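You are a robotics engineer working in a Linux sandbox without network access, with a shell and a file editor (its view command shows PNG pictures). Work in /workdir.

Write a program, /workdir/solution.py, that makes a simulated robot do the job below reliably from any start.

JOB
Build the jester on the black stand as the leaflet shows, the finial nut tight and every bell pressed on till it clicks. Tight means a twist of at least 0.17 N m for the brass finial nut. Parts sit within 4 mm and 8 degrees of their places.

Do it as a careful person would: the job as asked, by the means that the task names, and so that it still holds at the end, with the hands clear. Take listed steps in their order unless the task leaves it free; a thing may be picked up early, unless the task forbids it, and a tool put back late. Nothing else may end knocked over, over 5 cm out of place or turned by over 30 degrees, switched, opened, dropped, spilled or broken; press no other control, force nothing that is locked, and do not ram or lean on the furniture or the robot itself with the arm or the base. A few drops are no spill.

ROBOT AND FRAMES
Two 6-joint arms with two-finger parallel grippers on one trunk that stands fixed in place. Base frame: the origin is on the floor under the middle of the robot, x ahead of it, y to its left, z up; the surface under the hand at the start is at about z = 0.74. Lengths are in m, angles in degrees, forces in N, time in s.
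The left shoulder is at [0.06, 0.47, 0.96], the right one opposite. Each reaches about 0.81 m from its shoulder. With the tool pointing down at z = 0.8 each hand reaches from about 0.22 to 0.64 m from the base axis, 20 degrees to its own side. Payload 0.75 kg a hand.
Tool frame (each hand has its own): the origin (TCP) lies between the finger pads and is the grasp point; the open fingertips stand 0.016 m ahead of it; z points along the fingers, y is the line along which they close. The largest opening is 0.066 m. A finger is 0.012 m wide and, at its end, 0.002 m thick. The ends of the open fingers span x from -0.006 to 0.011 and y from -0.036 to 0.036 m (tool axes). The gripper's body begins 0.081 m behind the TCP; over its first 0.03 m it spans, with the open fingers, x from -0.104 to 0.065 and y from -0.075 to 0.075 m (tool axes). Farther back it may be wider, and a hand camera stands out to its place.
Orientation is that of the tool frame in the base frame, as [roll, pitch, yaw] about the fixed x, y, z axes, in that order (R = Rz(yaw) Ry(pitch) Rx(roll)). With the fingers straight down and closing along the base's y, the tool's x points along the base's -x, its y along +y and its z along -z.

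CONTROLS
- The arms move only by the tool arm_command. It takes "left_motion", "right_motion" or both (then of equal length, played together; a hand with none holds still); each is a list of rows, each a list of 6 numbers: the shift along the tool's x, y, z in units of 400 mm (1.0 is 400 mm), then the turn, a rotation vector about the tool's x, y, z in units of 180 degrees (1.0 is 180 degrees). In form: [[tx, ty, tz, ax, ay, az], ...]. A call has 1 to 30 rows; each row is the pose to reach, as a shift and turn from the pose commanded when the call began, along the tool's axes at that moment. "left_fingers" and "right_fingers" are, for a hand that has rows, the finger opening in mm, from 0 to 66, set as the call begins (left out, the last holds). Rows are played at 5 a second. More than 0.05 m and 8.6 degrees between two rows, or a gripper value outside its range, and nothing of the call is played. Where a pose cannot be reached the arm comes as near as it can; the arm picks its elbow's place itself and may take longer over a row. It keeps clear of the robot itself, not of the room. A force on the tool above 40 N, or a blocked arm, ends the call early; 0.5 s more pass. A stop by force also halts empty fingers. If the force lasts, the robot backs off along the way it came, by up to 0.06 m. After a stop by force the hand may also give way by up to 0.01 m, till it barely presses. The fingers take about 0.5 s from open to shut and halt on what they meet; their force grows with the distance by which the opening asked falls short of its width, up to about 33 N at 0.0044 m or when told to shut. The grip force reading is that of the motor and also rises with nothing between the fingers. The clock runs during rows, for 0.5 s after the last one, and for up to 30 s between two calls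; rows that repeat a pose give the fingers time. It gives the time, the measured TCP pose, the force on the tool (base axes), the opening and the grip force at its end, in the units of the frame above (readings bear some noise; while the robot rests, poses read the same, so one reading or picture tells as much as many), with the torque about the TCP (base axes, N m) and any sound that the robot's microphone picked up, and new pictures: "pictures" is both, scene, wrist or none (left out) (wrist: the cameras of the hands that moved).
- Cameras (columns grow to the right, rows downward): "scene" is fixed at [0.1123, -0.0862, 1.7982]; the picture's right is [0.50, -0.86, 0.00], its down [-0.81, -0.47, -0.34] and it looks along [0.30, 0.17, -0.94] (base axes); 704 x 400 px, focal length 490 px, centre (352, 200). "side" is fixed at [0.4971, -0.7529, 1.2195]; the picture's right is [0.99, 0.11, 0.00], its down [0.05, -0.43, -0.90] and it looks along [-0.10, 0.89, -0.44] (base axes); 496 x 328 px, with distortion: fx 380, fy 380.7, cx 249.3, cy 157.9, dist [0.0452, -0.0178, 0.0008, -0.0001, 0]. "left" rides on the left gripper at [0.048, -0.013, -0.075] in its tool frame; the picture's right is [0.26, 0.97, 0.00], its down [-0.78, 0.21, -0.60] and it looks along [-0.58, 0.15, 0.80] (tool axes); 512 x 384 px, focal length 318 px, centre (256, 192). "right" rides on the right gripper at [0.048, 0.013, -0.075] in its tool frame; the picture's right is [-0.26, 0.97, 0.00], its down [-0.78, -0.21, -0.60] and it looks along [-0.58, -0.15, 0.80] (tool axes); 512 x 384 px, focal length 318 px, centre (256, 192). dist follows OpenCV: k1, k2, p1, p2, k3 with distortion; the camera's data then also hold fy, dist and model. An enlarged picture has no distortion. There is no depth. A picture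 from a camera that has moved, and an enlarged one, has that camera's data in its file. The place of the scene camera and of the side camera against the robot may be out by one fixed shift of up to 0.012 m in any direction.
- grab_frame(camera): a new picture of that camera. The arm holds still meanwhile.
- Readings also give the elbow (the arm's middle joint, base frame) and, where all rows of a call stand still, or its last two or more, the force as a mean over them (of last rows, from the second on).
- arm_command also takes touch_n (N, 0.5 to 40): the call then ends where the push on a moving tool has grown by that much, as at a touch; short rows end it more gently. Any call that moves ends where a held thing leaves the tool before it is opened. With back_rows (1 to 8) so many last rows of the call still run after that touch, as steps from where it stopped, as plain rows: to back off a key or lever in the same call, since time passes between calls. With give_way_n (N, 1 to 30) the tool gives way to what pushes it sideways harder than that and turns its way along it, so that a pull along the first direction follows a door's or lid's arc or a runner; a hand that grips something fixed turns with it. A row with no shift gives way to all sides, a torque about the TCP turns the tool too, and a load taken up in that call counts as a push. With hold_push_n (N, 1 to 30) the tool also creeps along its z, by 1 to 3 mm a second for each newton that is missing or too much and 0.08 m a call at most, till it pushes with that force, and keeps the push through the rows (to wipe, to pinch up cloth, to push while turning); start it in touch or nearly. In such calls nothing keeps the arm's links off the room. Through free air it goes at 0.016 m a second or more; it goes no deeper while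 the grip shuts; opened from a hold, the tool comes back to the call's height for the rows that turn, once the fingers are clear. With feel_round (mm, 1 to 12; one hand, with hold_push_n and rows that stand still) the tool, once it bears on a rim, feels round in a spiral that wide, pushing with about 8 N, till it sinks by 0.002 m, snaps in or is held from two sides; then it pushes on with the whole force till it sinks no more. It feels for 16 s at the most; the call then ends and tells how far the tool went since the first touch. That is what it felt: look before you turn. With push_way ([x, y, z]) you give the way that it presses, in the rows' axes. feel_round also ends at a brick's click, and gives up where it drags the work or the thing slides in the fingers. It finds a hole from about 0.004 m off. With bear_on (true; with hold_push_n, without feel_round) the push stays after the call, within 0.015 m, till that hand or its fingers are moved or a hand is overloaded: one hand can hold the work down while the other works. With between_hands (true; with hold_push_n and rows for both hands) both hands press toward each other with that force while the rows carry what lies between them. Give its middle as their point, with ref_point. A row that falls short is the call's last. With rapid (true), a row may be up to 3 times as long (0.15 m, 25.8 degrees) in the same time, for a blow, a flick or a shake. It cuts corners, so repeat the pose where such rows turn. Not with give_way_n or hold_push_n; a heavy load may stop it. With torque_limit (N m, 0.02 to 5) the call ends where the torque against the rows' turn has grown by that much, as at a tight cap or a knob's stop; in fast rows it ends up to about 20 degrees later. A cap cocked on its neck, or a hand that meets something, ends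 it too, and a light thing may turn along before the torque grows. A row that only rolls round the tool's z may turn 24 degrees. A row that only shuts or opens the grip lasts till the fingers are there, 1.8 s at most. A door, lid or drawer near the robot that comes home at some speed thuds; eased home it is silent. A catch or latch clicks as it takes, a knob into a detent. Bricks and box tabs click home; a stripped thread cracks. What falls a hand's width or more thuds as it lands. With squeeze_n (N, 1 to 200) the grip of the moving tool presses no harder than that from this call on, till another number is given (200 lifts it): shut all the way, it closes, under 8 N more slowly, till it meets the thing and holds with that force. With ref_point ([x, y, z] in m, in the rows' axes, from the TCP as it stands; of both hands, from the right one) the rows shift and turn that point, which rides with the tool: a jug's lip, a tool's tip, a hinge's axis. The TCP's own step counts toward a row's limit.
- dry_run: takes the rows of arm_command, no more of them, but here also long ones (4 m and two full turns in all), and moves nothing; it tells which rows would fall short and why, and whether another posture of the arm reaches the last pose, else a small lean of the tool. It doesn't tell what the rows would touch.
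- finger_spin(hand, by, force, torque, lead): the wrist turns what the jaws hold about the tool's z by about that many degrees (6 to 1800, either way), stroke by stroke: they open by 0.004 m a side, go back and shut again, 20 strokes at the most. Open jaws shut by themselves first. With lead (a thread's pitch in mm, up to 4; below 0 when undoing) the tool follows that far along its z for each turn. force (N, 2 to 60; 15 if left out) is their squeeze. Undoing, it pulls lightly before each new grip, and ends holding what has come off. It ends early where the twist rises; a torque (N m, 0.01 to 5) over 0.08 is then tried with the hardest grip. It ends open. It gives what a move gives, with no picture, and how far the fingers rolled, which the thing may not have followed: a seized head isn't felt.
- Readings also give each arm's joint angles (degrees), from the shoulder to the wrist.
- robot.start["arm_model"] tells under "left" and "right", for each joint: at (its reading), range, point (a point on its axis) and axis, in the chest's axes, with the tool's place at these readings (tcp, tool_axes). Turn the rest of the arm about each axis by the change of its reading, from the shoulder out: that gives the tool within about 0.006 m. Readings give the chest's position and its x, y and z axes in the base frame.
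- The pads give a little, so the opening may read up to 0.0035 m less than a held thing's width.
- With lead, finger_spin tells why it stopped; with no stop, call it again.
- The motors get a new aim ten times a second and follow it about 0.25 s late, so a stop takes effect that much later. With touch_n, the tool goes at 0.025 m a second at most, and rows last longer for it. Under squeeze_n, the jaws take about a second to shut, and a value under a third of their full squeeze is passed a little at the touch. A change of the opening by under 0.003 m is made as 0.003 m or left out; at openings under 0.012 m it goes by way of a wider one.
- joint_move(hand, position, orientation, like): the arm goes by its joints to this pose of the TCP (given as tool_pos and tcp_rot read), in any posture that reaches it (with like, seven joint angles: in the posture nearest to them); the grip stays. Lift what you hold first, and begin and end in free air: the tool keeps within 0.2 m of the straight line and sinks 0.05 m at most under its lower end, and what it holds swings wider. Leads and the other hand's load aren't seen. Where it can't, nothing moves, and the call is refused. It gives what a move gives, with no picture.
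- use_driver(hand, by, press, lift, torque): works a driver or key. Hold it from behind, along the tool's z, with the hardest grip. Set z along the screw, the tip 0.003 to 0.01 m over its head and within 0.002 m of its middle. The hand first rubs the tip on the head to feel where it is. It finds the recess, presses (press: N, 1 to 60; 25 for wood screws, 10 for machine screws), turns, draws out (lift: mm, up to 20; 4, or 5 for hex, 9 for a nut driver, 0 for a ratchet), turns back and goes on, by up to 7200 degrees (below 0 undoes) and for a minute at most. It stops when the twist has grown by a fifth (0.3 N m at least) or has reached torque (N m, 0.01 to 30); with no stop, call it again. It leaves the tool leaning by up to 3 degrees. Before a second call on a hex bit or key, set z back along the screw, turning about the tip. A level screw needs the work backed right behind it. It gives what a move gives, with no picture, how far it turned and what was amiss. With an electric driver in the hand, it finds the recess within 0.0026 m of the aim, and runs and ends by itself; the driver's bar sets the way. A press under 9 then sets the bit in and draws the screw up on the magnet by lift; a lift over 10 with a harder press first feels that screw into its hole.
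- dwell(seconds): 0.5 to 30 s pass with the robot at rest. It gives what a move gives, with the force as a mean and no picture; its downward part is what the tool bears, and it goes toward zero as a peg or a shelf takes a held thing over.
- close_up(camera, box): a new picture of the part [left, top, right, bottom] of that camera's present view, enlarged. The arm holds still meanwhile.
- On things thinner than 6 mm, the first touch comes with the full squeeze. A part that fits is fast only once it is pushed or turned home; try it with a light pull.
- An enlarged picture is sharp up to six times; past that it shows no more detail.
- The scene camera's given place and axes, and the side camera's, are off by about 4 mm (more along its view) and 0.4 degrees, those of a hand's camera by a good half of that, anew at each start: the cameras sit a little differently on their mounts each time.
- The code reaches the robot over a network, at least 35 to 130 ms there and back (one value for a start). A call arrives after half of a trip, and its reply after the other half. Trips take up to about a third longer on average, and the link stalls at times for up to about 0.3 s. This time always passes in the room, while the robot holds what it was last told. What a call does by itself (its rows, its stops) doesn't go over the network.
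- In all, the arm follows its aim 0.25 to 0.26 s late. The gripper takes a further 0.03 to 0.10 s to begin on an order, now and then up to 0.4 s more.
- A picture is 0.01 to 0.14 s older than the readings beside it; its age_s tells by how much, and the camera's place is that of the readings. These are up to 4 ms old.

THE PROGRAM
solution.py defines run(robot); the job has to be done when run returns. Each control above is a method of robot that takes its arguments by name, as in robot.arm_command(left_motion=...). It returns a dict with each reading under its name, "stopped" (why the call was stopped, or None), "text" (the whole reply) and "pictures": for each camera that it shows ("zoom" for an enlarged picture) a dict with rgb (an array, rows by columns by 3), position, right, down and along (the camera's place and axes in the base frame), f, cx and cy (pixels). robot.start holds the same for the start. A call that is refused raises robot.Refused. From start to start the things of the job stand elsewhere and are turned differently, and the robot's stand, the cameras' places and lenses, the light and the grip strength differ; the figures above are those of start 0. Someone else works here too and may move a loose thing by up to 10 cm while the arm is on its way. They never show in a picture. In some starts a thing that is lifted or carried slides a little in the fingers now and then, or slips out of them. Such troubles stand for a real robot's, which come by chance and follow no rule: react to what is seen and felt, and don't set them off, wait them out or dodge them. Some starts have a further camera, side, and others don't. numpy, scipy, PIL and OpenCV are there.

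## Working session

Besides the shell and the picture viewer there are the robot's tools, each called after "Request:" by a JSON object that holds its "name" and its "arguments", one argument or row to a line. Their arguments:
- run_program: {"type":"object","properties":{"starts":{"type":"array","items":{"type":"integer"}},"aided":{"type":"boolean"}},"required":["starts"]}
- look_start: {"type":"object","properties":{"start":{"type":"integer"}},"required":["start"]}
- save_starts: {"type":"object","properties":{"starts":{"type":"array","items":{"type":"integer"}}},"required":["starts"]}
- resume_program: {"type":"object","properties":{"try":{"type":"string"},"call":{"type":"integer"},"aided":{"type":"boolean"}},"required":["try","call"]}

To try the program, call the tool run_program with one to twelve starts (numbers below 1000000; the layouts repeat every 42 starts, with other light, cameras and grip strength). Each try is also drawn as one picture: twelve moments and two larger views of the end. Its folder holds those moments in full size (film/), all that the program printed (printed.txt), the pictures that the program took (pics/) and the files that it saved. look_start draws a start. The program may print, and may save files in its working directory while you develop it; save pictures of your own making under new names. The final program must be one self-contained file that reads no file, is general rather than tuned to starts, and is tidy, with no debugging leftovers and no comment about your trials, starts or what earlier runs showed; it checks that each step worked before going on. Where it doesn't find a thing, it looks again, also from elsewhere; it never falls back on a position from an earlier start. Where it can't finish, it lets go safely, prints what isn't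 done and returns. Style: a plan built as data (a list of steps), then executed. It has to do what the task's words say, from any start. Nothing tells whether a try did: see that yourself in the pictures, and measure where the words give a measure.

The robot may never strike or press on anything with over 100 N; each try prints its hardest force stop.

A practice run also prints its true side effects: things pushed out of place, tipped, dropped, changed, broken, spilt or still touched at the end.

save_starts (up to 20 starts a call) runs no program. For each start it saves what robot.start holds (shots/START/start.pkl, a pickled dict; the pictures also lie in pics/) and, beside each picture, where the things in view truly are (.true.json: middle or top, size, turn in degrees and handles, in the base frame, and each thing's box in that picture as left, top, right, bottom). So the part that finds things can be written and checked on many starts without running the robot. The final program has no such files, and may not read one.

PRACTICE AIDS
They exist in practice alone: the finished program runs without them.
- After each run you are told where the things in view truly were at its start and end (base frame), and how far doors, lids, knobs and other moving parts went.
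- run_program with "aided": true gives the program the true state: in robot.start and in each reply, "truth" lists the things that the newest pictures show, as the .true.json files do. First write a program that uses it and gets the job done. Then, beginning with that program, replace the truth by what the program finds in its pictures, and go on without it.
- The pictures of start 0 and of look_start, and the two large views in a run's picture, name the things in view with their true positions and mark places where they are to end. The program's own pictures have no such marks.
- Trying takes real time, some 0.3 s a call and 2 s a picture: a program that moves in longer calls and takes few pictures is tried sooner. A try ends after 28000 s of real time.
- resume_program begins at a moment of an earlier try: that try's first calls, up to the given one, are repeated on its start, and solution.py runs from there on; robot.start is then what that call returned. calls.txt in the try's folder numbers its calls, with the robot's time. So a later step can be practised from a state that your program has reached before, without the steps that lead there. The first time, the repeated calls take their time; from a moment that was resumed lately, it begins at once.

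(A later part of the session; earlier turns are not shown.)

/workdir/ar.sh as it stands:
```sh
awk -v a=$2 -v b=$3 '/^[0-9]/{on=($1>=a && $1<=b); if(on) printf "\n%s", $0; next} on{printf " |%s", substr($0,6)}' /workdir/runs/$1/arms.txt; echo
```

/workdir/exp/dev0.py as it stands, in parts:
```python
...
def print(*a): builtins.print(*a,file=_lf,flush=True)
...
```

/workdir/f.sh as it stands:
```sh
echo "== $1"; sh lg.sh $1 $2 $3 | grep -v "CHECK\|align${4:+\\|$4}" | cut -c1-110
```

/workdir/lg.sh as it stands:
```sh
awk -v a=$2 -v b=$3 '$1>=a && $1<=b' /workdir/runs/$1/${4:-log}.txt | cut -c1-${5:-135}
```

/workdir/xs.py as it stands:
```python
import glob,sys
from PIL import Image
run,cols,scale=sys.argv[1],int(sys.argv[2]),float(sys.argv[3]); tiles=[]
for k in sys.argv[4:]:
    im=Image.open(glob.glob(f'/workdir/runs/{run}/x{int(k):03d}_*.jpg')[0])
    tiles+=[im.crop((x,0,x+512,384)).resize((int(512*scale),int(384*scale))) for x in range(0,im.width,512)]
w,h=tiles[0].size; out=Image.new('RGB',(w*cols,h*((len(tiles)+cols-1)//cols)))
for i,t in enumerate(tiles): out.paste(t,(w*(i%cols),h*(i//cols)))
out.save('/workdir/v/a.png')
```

```bash
cd /workdir && sh lg.sh 037_start15 1346 1391 | grep "align\|grip" | cut -c1-90; python3 xs.py 037_start15 4 0.8 189 190 191 192 225 226 229 234; cp v/a.png v/b.png; python3 xs.py 037_start13 4 0.8 166 167 193 194 205 206 209 212; sed -n '/^class Edges/,/^@dataclass/p' src/e_fit.py
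```

```text
1348    grip1 0.64 [0.5 -0.5 -0.2 -1.9 1.2 -2.4] w 15.2 #187
1360    grip1 0.61 [0.2 0.0 0.0 -1.6 0.2 -0.4] w 15.2 #188
1362    align red horn 0.34 [1.7 1.3 0.2 0.0 -0.0 -0.0] #189
1362    grip2 0.55 [0.1 -0.0 0.1 0.8 -0.7 0.2] w 15.2 #189
1362    align red horn 0.41 [-0.7 -0.5 -0.0 -0.0 -0.0 -0.0] #190
1374    grip1 0.64 [0.7 0.4 0.1 0.1 1.9 -3.0] w 14.9 #191
1376    align red horn 0.27 [2.2 1.6 0.4 -0.0 -0.0 -0.0] #192
1388    grip1 0.65 [0.3 0.0 0.2 -0.4 3.4 -0.1] w 14.9 #194
1390    align red horn 0.26 [2.6 1.9 0.4 -0.0 -0.0 0.0] #195
class Edges:
    """Where a picture shows edges near those that a shape at a pose would have."""

    def __init__(self, picture, shape, pose, others, reach):
        eye = carry(inverse(pose), origin(picture.pose))
        facing = (dot(shape.normals, eye - shape.quads.mean(1)) > 0)[shape.sides]
        keep = np.nonzero(facing.any(1) & (shape.marked | ~facing.all(1)))[0]
        points = carry(pose, shape.points[keep])
        depth = (points - origin(picture.pose)) @ picture.pose[:3, 2]
        uv = picture.project(points)
        run = picture.project(points + swing(pose, shape.runs[keep])) - uv
        across = unit(run[:, ::-1] * [-1, 1])
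        outward = (facing[keep, :1].astype(int) - facing[keep, 1:]) * across * 0.1 * MM * picture.focal / depth[:, None]
        seen = picture.shows(uv, 3) & (depth > 0.02)
        bodies = [(shape, pose)] + others + picture.hands
        seen[seen] = nearest_faces(picture, bodies, (uv + outward)[seen])[0] > depth[seen] - 0.7 * MM
        keep, points, depth, self.uv, self.across = keep[seen], points[seen], depth[seen], uv[seen], across[seen]
        self.index = keep
        self.pixel = norm(eye - shape.middle) / picture.focal
        self.lengths = norm(run[seen], axis=1) * self.pixel

        stride = max(1., reach / self.pixel / 16, 0.12 * MM / self.pixel)
        self.step = stride * self.pixel
        half = int(reach / self.step) + 4
        lines = self.uv[:, None] + self.across[:, None] * np.arange(-half, half + 1)[:, None] * stride
        colours = sample(picture.blurred(stride), lines + np.multiply.outer([-0.4, 0, 0.4], run[seen, None])).mean(0)
        change = norm(colours[:, 2:] - colours[:, :-2], axis=-1)
        before, here, after = change[:, :-2], change[:, 1:-1], change[:, 2:]
        peaks = (here > before) & (here >= after) & picture.shows(lines[:, 2:-2], 2 * stride)
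        self.places = (np.arange(2 - half, half - 1) + peaks * (after - before)
                       / np.maximum(4 * here - 2 * before - 2 * after, 1e-6)) * self.step
        logs = np.log(colours + 12)
        contrast = ((logs[:, 3:-1] - logs[:, 1:-3]) ** 2).sum(-1)
        floor = 0.07 ** 2 + 20 * (np.percentile(contrast, 30) if contrast.size else 0)
        self.strengths = peaks * contrast ** 2 / (contrast ** 2 + min(floor, 0.2 ** 2) ** 2)
        paints = np.where(facing[keep], shape.paints[shape.sides[keep]], ANY)
        likeness = likenesses(colours)
        rows = np.arange(len(keep))
        for side, part in enumerate((slice(0, -4), slice(4, None))):
            own, other = paints[:, side], paints[:, 1 - side]
            self.strengths *= 0.1 + 0.9 * likeness[np.where(own == WHITE, SILVER, own), rows, part]
            self.strengths *= 1 - 0.6 * likeness[other, rows, part] * ((own != other) & (other != ANY))[:, None]

        lateral = np.c_[self.across, -dot(self.across, picture.local_rays(self.uv)[:, :2])]
        pushes = swing(picture.pose, lateral) * (self.pixel * picture.focal / depth)[:, None]
        self.slopes = np.hstack([pushes, np.cross(points - origin(pose), pushes)])

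    def support(self, moves, blur):
        """The length of edge that is borne out after each of many sets of moves across the edges."""
        if not len(self.uv):
            return np.zeros(len(moves))
        width = max(0.7, blur / self.step)
        field = np.minimum(gaussian_filter1d(self.strengths, width, mode='constant') * 2.5 * width, 1)
        field = np.pad(field, ((0, 0), (1, 1)))
        columns = np.clip(np.round(moves / self.step).astype(int) + field.shape[1] // 2, 0, field.shape[1] - 1)
        return field[np.arange(len(field)), columns] @ self.lengths

    def pulls(self, moves, blur):
        """How well each edge is borne out after these moves, and how much farther it should go."""
        misses = self.places - moves[:, None]
        shares = self.strengths * np.exp(-0.5 * misses ** 2 / (blur ** 2 + (0.6 * self.step) ** 2))
        total = shares.sum(1)
        return np.minimum(total, 1), (shares * misses).sum(1) / (total + 1e-9)


@dataclass
```

View /workdir/v/b.png

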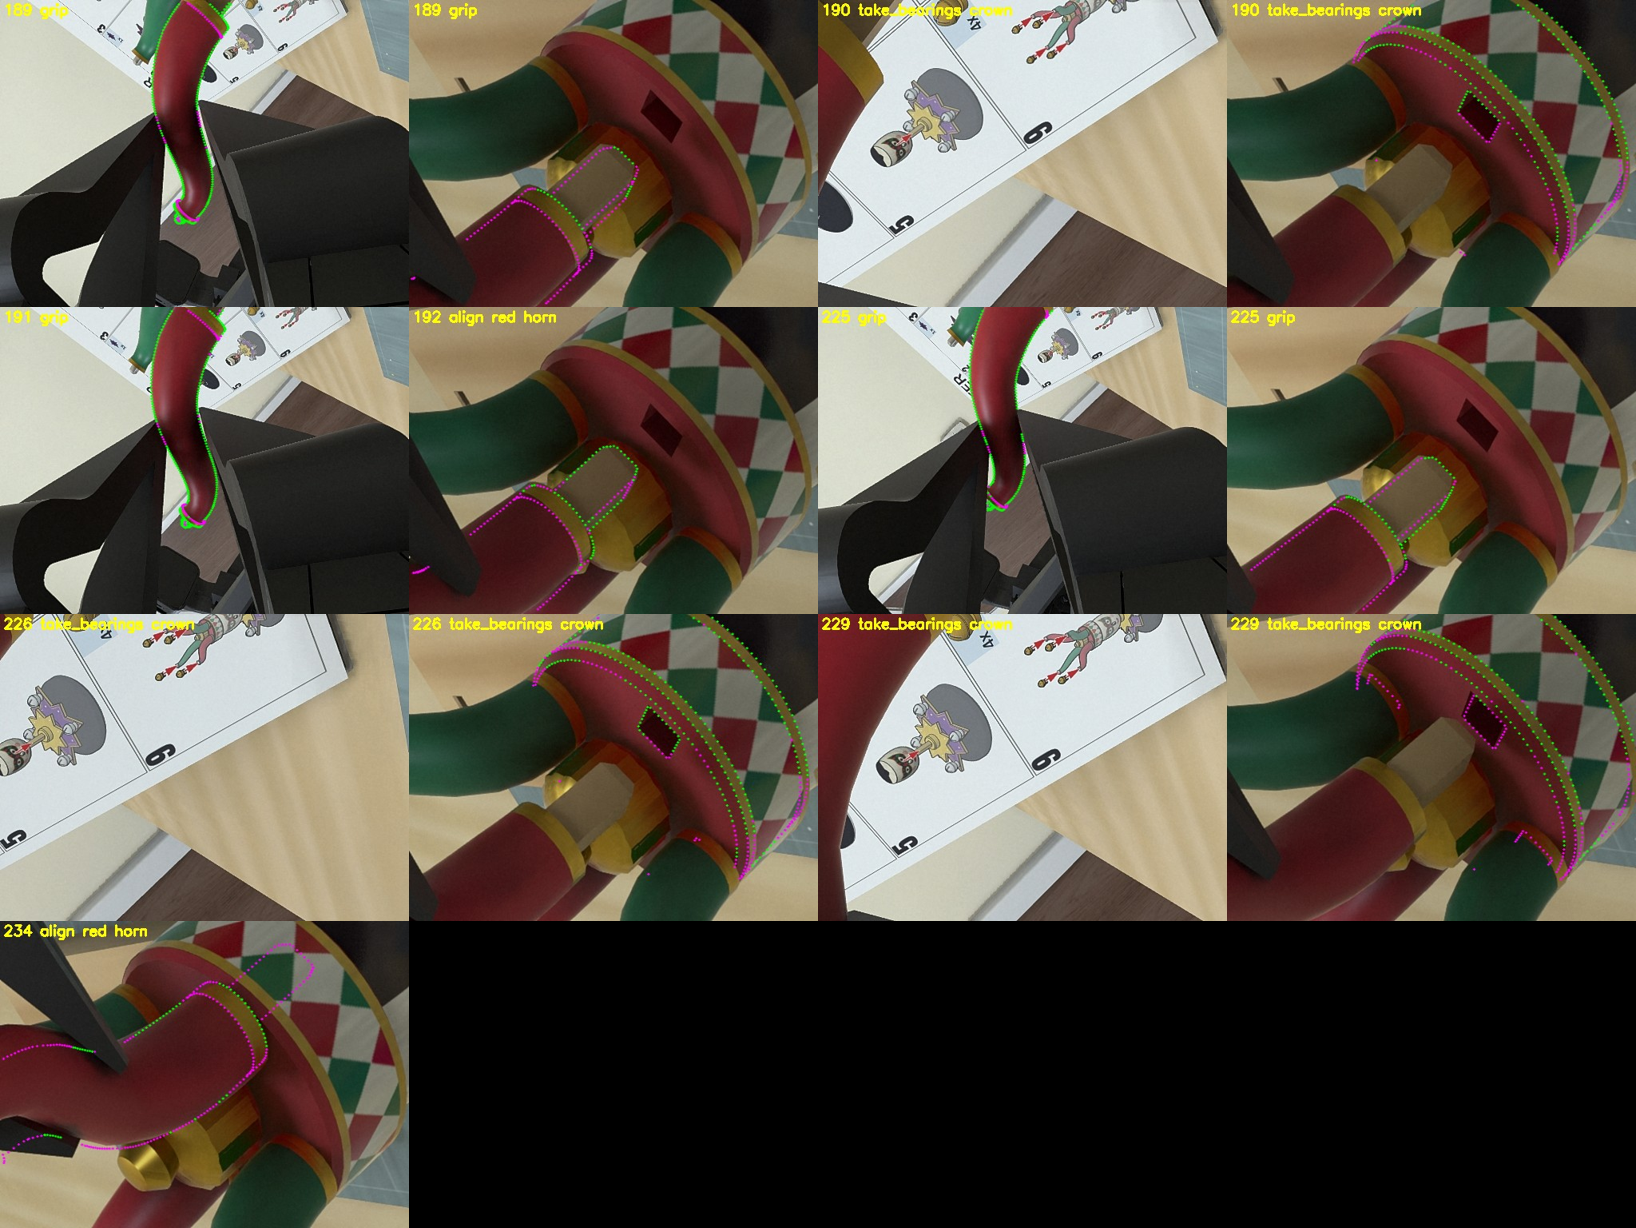

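View /workdir/v/a.png

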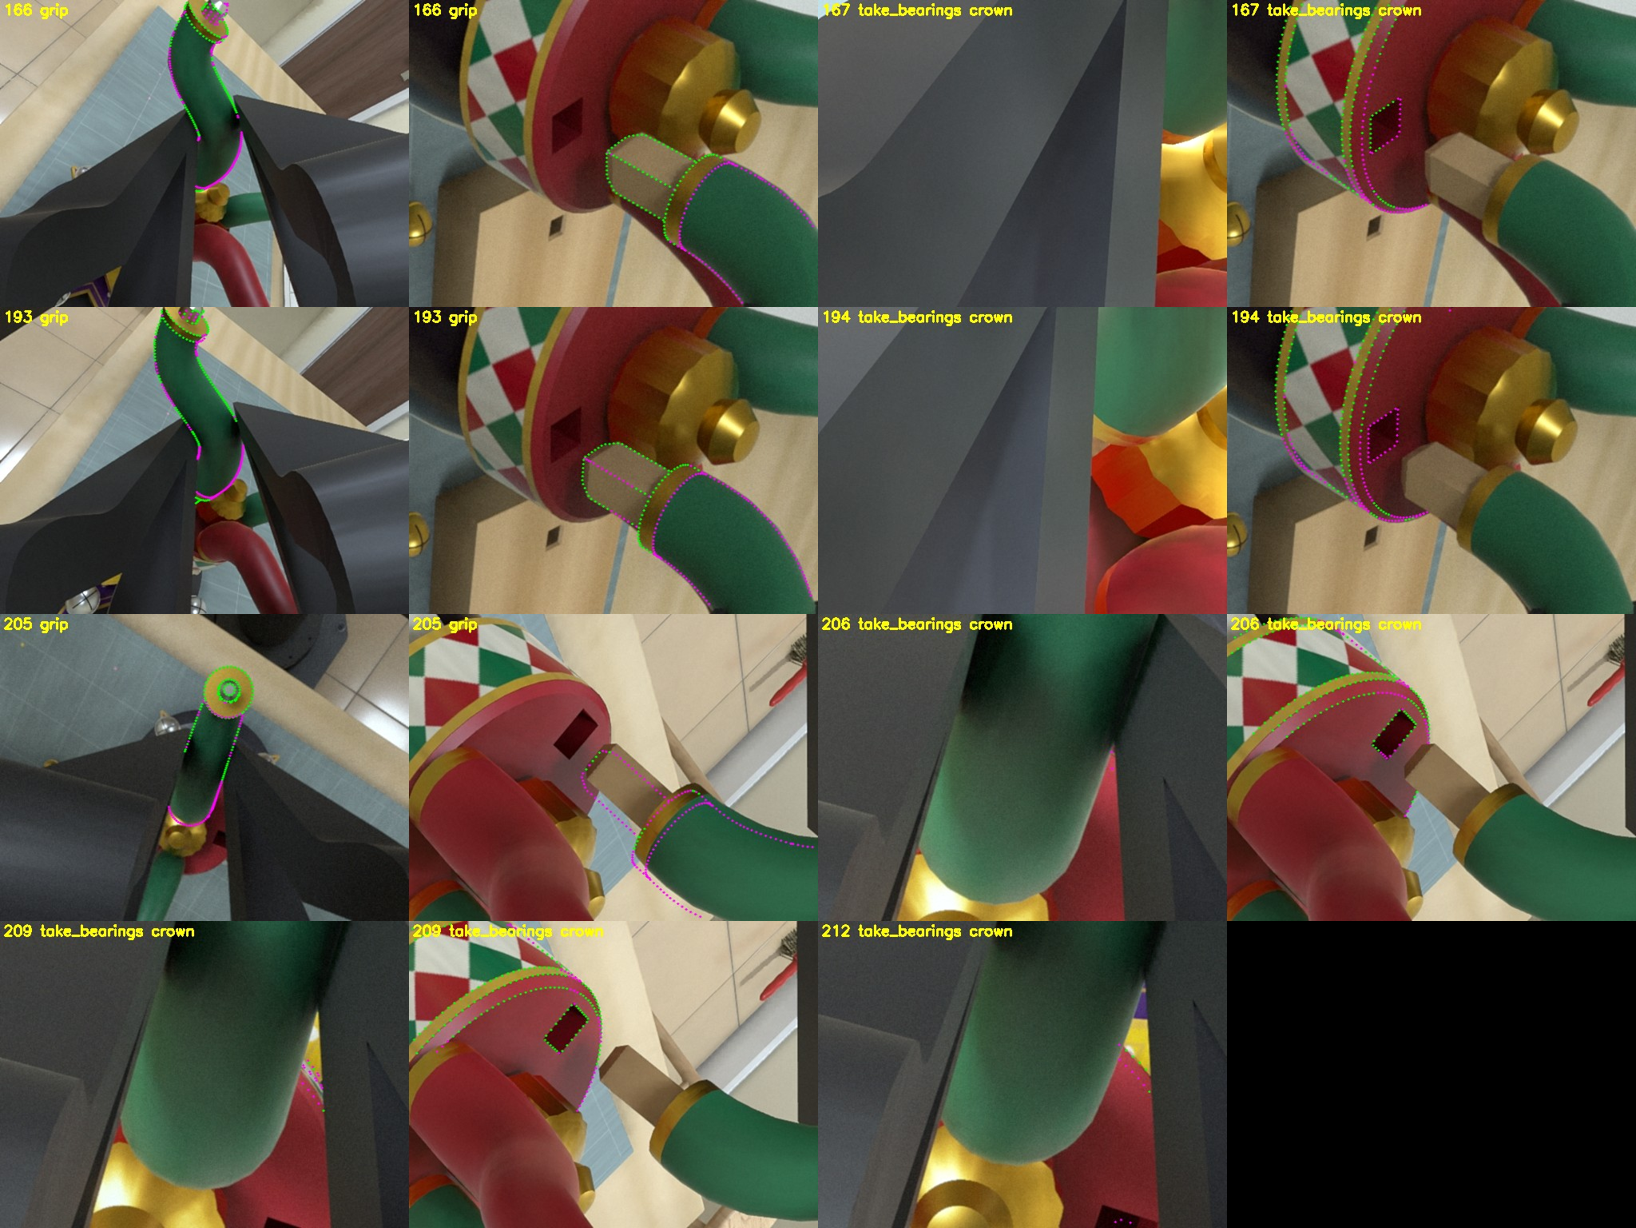

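```bash
cd /workdir && python3 - <<'EOF'
import glob,re
for d in sorted(glob.glob('runs/037_*')):
    L=open(d+'/log.txt').read().split('\n'); kind=''; out=[]; first=False; pr=0
    for l in L:
        if 'FIT' in l: kind=l; first=True; pr=0; tb=''
        if 'horn' not in kind: continue
        if first and 'take_bearings crown' in l: tb=l.split('crown')[1].split('#')[0].split(); tb=' '.join(tb[:4]); k=l.split('#')[1]
        if 'press' in l or 'wriggle' in l: pr+=1
        if first and 'sink' in l:
            first=False; print(d[9:],l[:4],k,tb,'presses',pr,l.split('->')[1].replace('F [','F['))
EOF
sh ar.sh 037_start15 1608 1613 | cut -c1-175
```

```text
start0  974 157 0.54 [0.0 -0.0 -0.3 presses 2  [0.7 -0.2 0.5] True F[1.6 2.9 7.6] lean 63
start0 1071 170 0.67 [1.4 0.7 0.9 presses 2  [8.6 8.8 15.4] False F[6.7 -3.7 13.9] lean 27
start0 1245 201 0.63 [-0.8 1.2 1.1 presses 0  [0.6 -0.8 1.0] True F[-1.4 1.1 1.9] lean 35
start0 1352 214 0.48 [-0.6 0.4 0.8 presses 0  [0.3 0.2 0.3] True F[-0.4 -0.5 3.7] lean 54
start12 1087 154 0.52 [-2.0 2.0 -0.5 presses 2  [1.1 -1.8 1.1] True F[2.9 -5.4 8.5] lean 50
start12 1184 167 0.56 [-0.9 0.2 0.4 presses 0  [0.8 0.5 0.5] True F[3.9 -2.7 5.4] lean 12
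start12 1284 180 0.59 [0.2 -1.3 0.7 presses 2  [0.2 1.3 16.4] False F[1.6 2.5 15.4] lean 78
start12 1494 204 0.53 [0.0 0.7 0.1 presses 2  [2.3 5.3 7.6] False F[2.6 -6.4 14.4] lean 32
start12 1795 250 0.45 [-0.4 0.3 0.6 presses 2  [-1.7 5.3 15.0] False F[-0.2 1.8 15.7] lean 18
start13  910 135 0.00 [0.0 0.0 0.0 presses 0  [-0.6 -0.4 0.8] True F[-0.3 -0.9 3.7] lean 43
start13 1007 148 0.34 [-1.5 -0.9 -0.2 presses 2  [11.2 -5.3 15.2] False F[4.3 3.8 13.6] lean 41
start13 1138 167 0.48 [2.4 -0.8 -2.1 presses 2  [-1.0 0.7 18.7] False F[0.4 2.9 15.3] lean 75
start13 1315 206 0.63 [-0.1 3.3 1.4 presses 0  [-5.0 -3.8 18.4] False F[2.3 -2.8 11.0] lean 26
start13 1452 227 0.64 [0.9 1.5 0.2 presses 0  [-0.7 -1.3 1.1] True F[-0.5 0.2 7.8] lean 34
start13 1561 240 0.46 [-0.1 0.1 0.4 presses 0  [-0.1 -0.5 0.5] True F[6.1 1.3 7.9] lean 54
start14 1025 147 0.62 [-0.4 0.9 0.1 presses 0  [0.2 0.3 0.1] True F[1.0 -1.0 3.8] lean 47
start14 1120 160 0.59 [-1.1 1.1 -0.2 presses 2  [8.3 9.4 14.1] False F[3.1 -0.0 11.8] lean 32
start14 1291 191 0.54 [-0.0 -0.4 0.6 presses 1  [-0.6 0.3 -0.1] True F[2.5 3.5 6.0] lean 23
start14 1467 207 0.39 [-0.2 1.5 2.0 presses 0  [-0.2 0.3 -0.1] True F[1.6 -0.9 4.0] lean 22
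start15  999 133 0.58 [-1.1 1.1 0.4 presses 0  [-0.5 -0.2 0.2] True F[1.6 -1.1 4.7] lean 30
start15 1097 146 0.62 [-0.1 0.3 0.1 presses 0  [-0.6 -0.5 0.3] True F[1.1 -1.2 3.8] lean 20
start15 1187 159 0.61 [-0.2 3.7 -1.1 presses 2  [-4.0 -5.9 17.3] False F[0.1 -4.2 12.6] lean 38
start15 1370 190 0.53 [-0.3 -2.2 -1.2 presses 2  [-1.3 3.0 18.5] False F[1.1 7.9 13.6] lean 77
start15 1563 226 0.53 [-1.4 -3.2 -1.4 presses 3  [-5.5 5.4 1.0] False F[3.2 13.9 4.4] lean 75
start15 1797 265 0.66 [0.4 0.6 1.4 presses 0  [-1.8 0.7 -0.0] True F[6.1 -5.4 13.6] lean 12
start16 1060 146 0.47 [-0.8 1.0 1.1 presses 1  [0.6 -0.1 2.0] True F[-6.5 1.6 3.4] lean 98
start16 1155 159 0.52 [-0.3 -0.2 -0.1 presses 0  [0.4 -0.7 1.1] True F[0.6 -0.4 4.5] lean 24
start16 1247 172 0.55 [0.1 1.2 1.0 presses 0  [-0.0 -1.0 0.2] True F[1.6 -0.4 3.6] lean 43
start16 1347 185 0.36 [-0.6 0.3 -0.1 presses 0  [-0.2 -0.5 -0.1] True F[-0.3 1.3 3.0] lean 73
start4  927 130 0.48 [-1.3 -1.1 0.2 presses 0  [-0.2 1.0 0.3] True F[-1.2 -2.9 2.2] lean 75
start4 1009 153 0.67 [-0.2 -0.1 0.1 presses 0  [0.6 0.1 1.4] True F[0.2 0.6 4.2] lean 13
start4 1083 163 0.50 [-0.3 -0.7 -0.4 presses 0  [-0.1 0.4 0.6] True F[-5.8 -3.8 5.1] lean 84
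start4 1217 179 0.42 [-0.4 -0.5 2.0 presses 0  [0.0 0.2 0.3] True F[0.8 0.6 3.5] lean 14
start43 1298 156 0.52 [-0.6 1.0 0.4 presses 0  [0.4 0.9 0.1] True F[-3.7 1.8 3.5] lean 86
start43 1399 169 0.56 [-0.1 0.1 0.3 presses 0  [-0.4 -0.1 1.0] True F[3.0 -2.3 4.3] lean 35
start43 1474 179 0.56 [-0.5 -0.7 0.3 presses 1  [1.0 0.7 1.7] True F[-2.9 -2.9 5.2] lean 88
start48  934 133 0.62 [0.3 0.1 -0.2 presses 0  [-1.1 -0.6 1.0] True F[1.6 -1.9 3.5] lean 23
start48 1000 143 0.46 [-0.2 -0.3 -0.2 presses 0  [0.3 0.4 0.5] True F[3.0 -0.5 3.4] lean 63
start48 1092 156 0.62 [0.1 1.4 1.5 presses 0  [-1.2 -2.4 1.1] True F[-0.7 0.6 4.4] lean 35
start48 1191 169 0.54 [-2.1 -1.3 0.7 presses 0  [0.9 -0.6 0.1] True F[1.5 5.1 4.0] lean 48
start5 1105 162 0.57 [-0.5 2.0 0.2 presses 0  [-0.6 -0.1 1.0] True F[2.5 -2.7 3.5] lean 21
start5 1208 175 0.42 [-0.4 -0.0 0.0 presses 0  [0.4 -0.1 0.5] True F[1.4 -0.4 2.8] lean 62
start5 1306 188 0.68 [-0.5 0.5 1.2 presses 1  [-0.9 -2.2 -0.4] True F[2.3 -2.0 10.7] lean 32
start5 1420 201 0.62 [0.2 -1.4 0.1 presses 4  [-1.0 1.1 0.9] True F[2.1 5.6 4.4] lean 69
start50 1280 155 0.49 [-1.3 1.3 -0.2 presses 2  [1.7 0.2 18.2] False F[2.2 -0.7 12.5] lean 41
start50 1366 168 0.62 [-0.1 -0.2 -0.2 presses 0  [0.2 0.8 -0.2] True F[3.1 2.1 5.7] lean 39
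start50 1504 184 0.42 [-0.5 -0.7 1.2 presses 1  [1.9 -2.7 1.2] True F[1.6 2.0 7.1] lean 30
start50 1606 197 0.48 [-0.6 0.5 1.1 presses 0  [-0.1 0.0 0.8] True F[2.6 -2.9 4.1] lean 30

1608 r q [73.38 53.50 54.18 -84.59 51.45 42.96] tip [410.5 135.9 936.5] F [-3.8 -12.3 10.8] w 12.5 | wriggle goal-q [-0.03 0.29 -0.56 -0.34 0.38 -0.23] tipgoal [412.0 136.0 93
1609 r q [72.60 50.08 62.40 -92.05 46.21 52.69] tip [407.4 133.9 933.0] F [5.5 16.6 0.4] w 12.5 | wriggle goal-q [-0.21 -0.38 -0.09 -0.34 0.27 -0.27] tipgoal [410.3 132.5 939.
1610 r q [72.61 49.94 62.57 -91.99 46.15 52.68] tip [407.0 133.7 933.2] F [2.3 3.5 -1.4] w 12.5 | fingers goal-q [-0.01 0.14 -0.17 -0.06 0.07 0.01] tipgoal [407.4 133.9 933.0]
1611 r q [72.68 49.43 62.04 -87.95 46.15 48.42] tip [405.3 132.0 933.2] F [0.7 5.5 -11.6] w 12.5 | glide goal-q [-0.08 -1.80 -0.69 -0.64 0.15 -0.65] tipgoal [407.4 133.9 961.4
1612 r q [72.68 49.44 61.96 -87.74 46.17 48.26] tip [405.2 132.0 933.3] F [0.6 1.9 -11.4] w 12.5
```

```bash
cd /workdir && for a in "0 160 176" "0 1400 1415" "13 1700 1716" "14 1512 1528" "16 945 961" "14 1318 1335" "50 140 175"; do set -- $a; sh f.sh 037_start$1 $2 $3 'follow_host\|sight_host' | cut -c1-100; done; sh ar.sh 037_start0 173 175 | cut -c1-150;  sh ar.sh 037_start13 1713 1715 | cut -c1-150; grep -n "JOINT_LIMITS\|GRACE" src/c_chain.py; sed -n '/^def leeway/,/^class/p' src/c_chain.py
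```

```text
== 037_start0
 162    grip1 0.49 [-2.3 0.5 -0.3 -10.3 5.5 -9.8] w 17.5 #15
 173    grip1 0.44 [0.0 0.3 -0.2 -48.8 -5.1 -44.5] w 17.5 #16
 175    grip2 0.48 [0.1 -0.1 -0.4 0.2 -2.0 1.2] w 17.5 #17
 175    take_bearings ruff 0.45 [0.3 -0.1 -0.2 -0.0 0.0 0.1] #18
 175    take_bearings ruff 0.45 [0.3 -0.0 -0.1 -0.2 0.1 -0.1] #19
 175    bearings [-0.3 -1.3 17.8] slip 8 witness True
 175 Setback: the left arm does not reach there
 175   free_hands
== 037_start0
1402    grip1 0.56 [0.2 0.0 0.5 -7.5 -0.0 -17.3] w 15.4 #221
1412    grip1 0.56 [1.0 0.0 2.3 -32.0 -0.1 -79.5] w 15.2 #222
1414    grip2 0.54 [0.1 -0.0 -0.2 -0.3 -0.2 -0.5] w 15.2 #223
1414    take_bearings green horn 0.43 [1.3 0.3 -1.0 0.0 -0.0 -0.9] #224
1414    bearings [-0.7 0.5 15.8] slip 1 witness True
1414 Setback: the left arm does not reach there
1414   free_hands
== 037_start13
1700    shut w 15.4 [-0.2 -0.0 -0.5]
1703    grip1 0.52 [-0.2 0.1 0.5 -33.2 1.4 -42.6] w 15.4 #274
1713    grip1 0.59 [0.1 -0.4 -0.1 -48.8 0.2 -61.3] w 15.4 #275
1715    grip2 0.53 [0.0 0.0 -0.1 -0.2 -0.5 -0.9] w 15.4 #276
1715    take_bearings green horn 0.35 [0.7 0.7 -0.6 -0.0 -0.0 0.0] #277
1715    bearings [-0.9 -1.3 18.8] slip 1 witness True
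1715 Setback: the right arm does not reach there
1715   free_hands
== 037_start14
1514    shut w 15.6 [-0.9 0.0 0.3]
1517    grip1 0.55 [0.3 -0.4 0.2 -16.5 -0.4 -39.6] w 15.6 #214
1525    grip1 0.51 [-0.3 -0.3 0.3 -28.2 -0.5 -67.5] w 15.3 #215
1527    grip2 0.47 [0.0 -0.0 -0.0 0.0 -0.1 -0.5] w 15.3 #216
1527    take_bearings red horn 0.51 [1.2 0.9 -1.1 -0.0 -0.0 -0.2] #217
1527    bearings [-1.0 -1.1 15.3] slip 0 witness True
1527 Setback: the right arm does not reach there
1527   free_hands
== 037_start16
 948    inspect red horn 0.58 [570.5 -61.5 756.9] moved 10.7 tilt 92 #134
 948   take right red horn cost 2.6 w 17/27 lean 38 tilt 25 [-0.6 2.0 7.5]
 953    close_on red horn 0.57 [0.2 0.3 -0.3 0.1 0.0 0.0] #135
 960 Setback: the fingers do not get round the red horn
 960   free_hands
== 037_start14
1322    close_on red horn 0.67 [0.4 0.0 0.1 -0.2 0.4 0.0] #195
1330    shut w 13.8 [0.4 -0.0 -0.2]
1333    grip1 0.65 [0.6 0.1 -0.3 -2.4 -0.3 -1.5] w 13.5 #196
1333   set_down
1334    >> 1334 stopped in row 5 (right hand): the held thing left the tool; the commanded pose is n
1334 Setback: the right arm was stopped: stopped in row 5 (right hand): the held thing left the tool
1334   free_hands
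== 037_start50
 143     wriggle True [3.0 3.0 -8.0] [4.8 4.8 13.7]
 144    sink [0.2 -0.3 97.6] -> [6.1 3.3 2.1] True F [-3.2 3.7 3.8] lean 26
 145     press 6 [5.8 3.8 0.9] F [1.0 -2.1 7.2]
 146     press 12 [5.6 3.9 0.8] F [-0.8 -1.0 9.9]
 158    is_seated ruff 0.12 [4.8 1.7 1.2 1.2 -0.6 -2.3] #10
 158 Setback: the ruff is not in its place
 158   free_hands
 162 FIT ruff t 296 real 343
 172    inspect ruff 0.41 [471.5 -31.7 795.4] moved 2.7 tilt 0 #11


7:JOINT_LIMITS = np.array([[-170, -95, 22, -165, 14, -168], [170, 67, 170, 165, 121, 168]]) * DEG
8:GRACE = 3 * DEG
112:    return np.minimum(q - JOINT_LIMITS[0], JOINT_LIMITS[1] - q).min(-1)
def leeway(q):
    """How far the nearest joint is from its limit."""
    return np.minimum(q - JOINT_LIMITS[0], JOINT_LIMITS[1] - q).min(-1)


def strain(q, grace=0.):
    """How awkward a posture is; infinite where it lies beyond the limits by more than the grace."""
    cost = (42 * DEG / q[..., 2]) ** 5 + (q[..., 3] / 1.6) ** 2 + (q[..., 5] / 2.8) ** 2 + np.exp(-leeway(q) / (12 * DEG))
    return np.where(leeway(q) > -grace, cost, np.inf)
```

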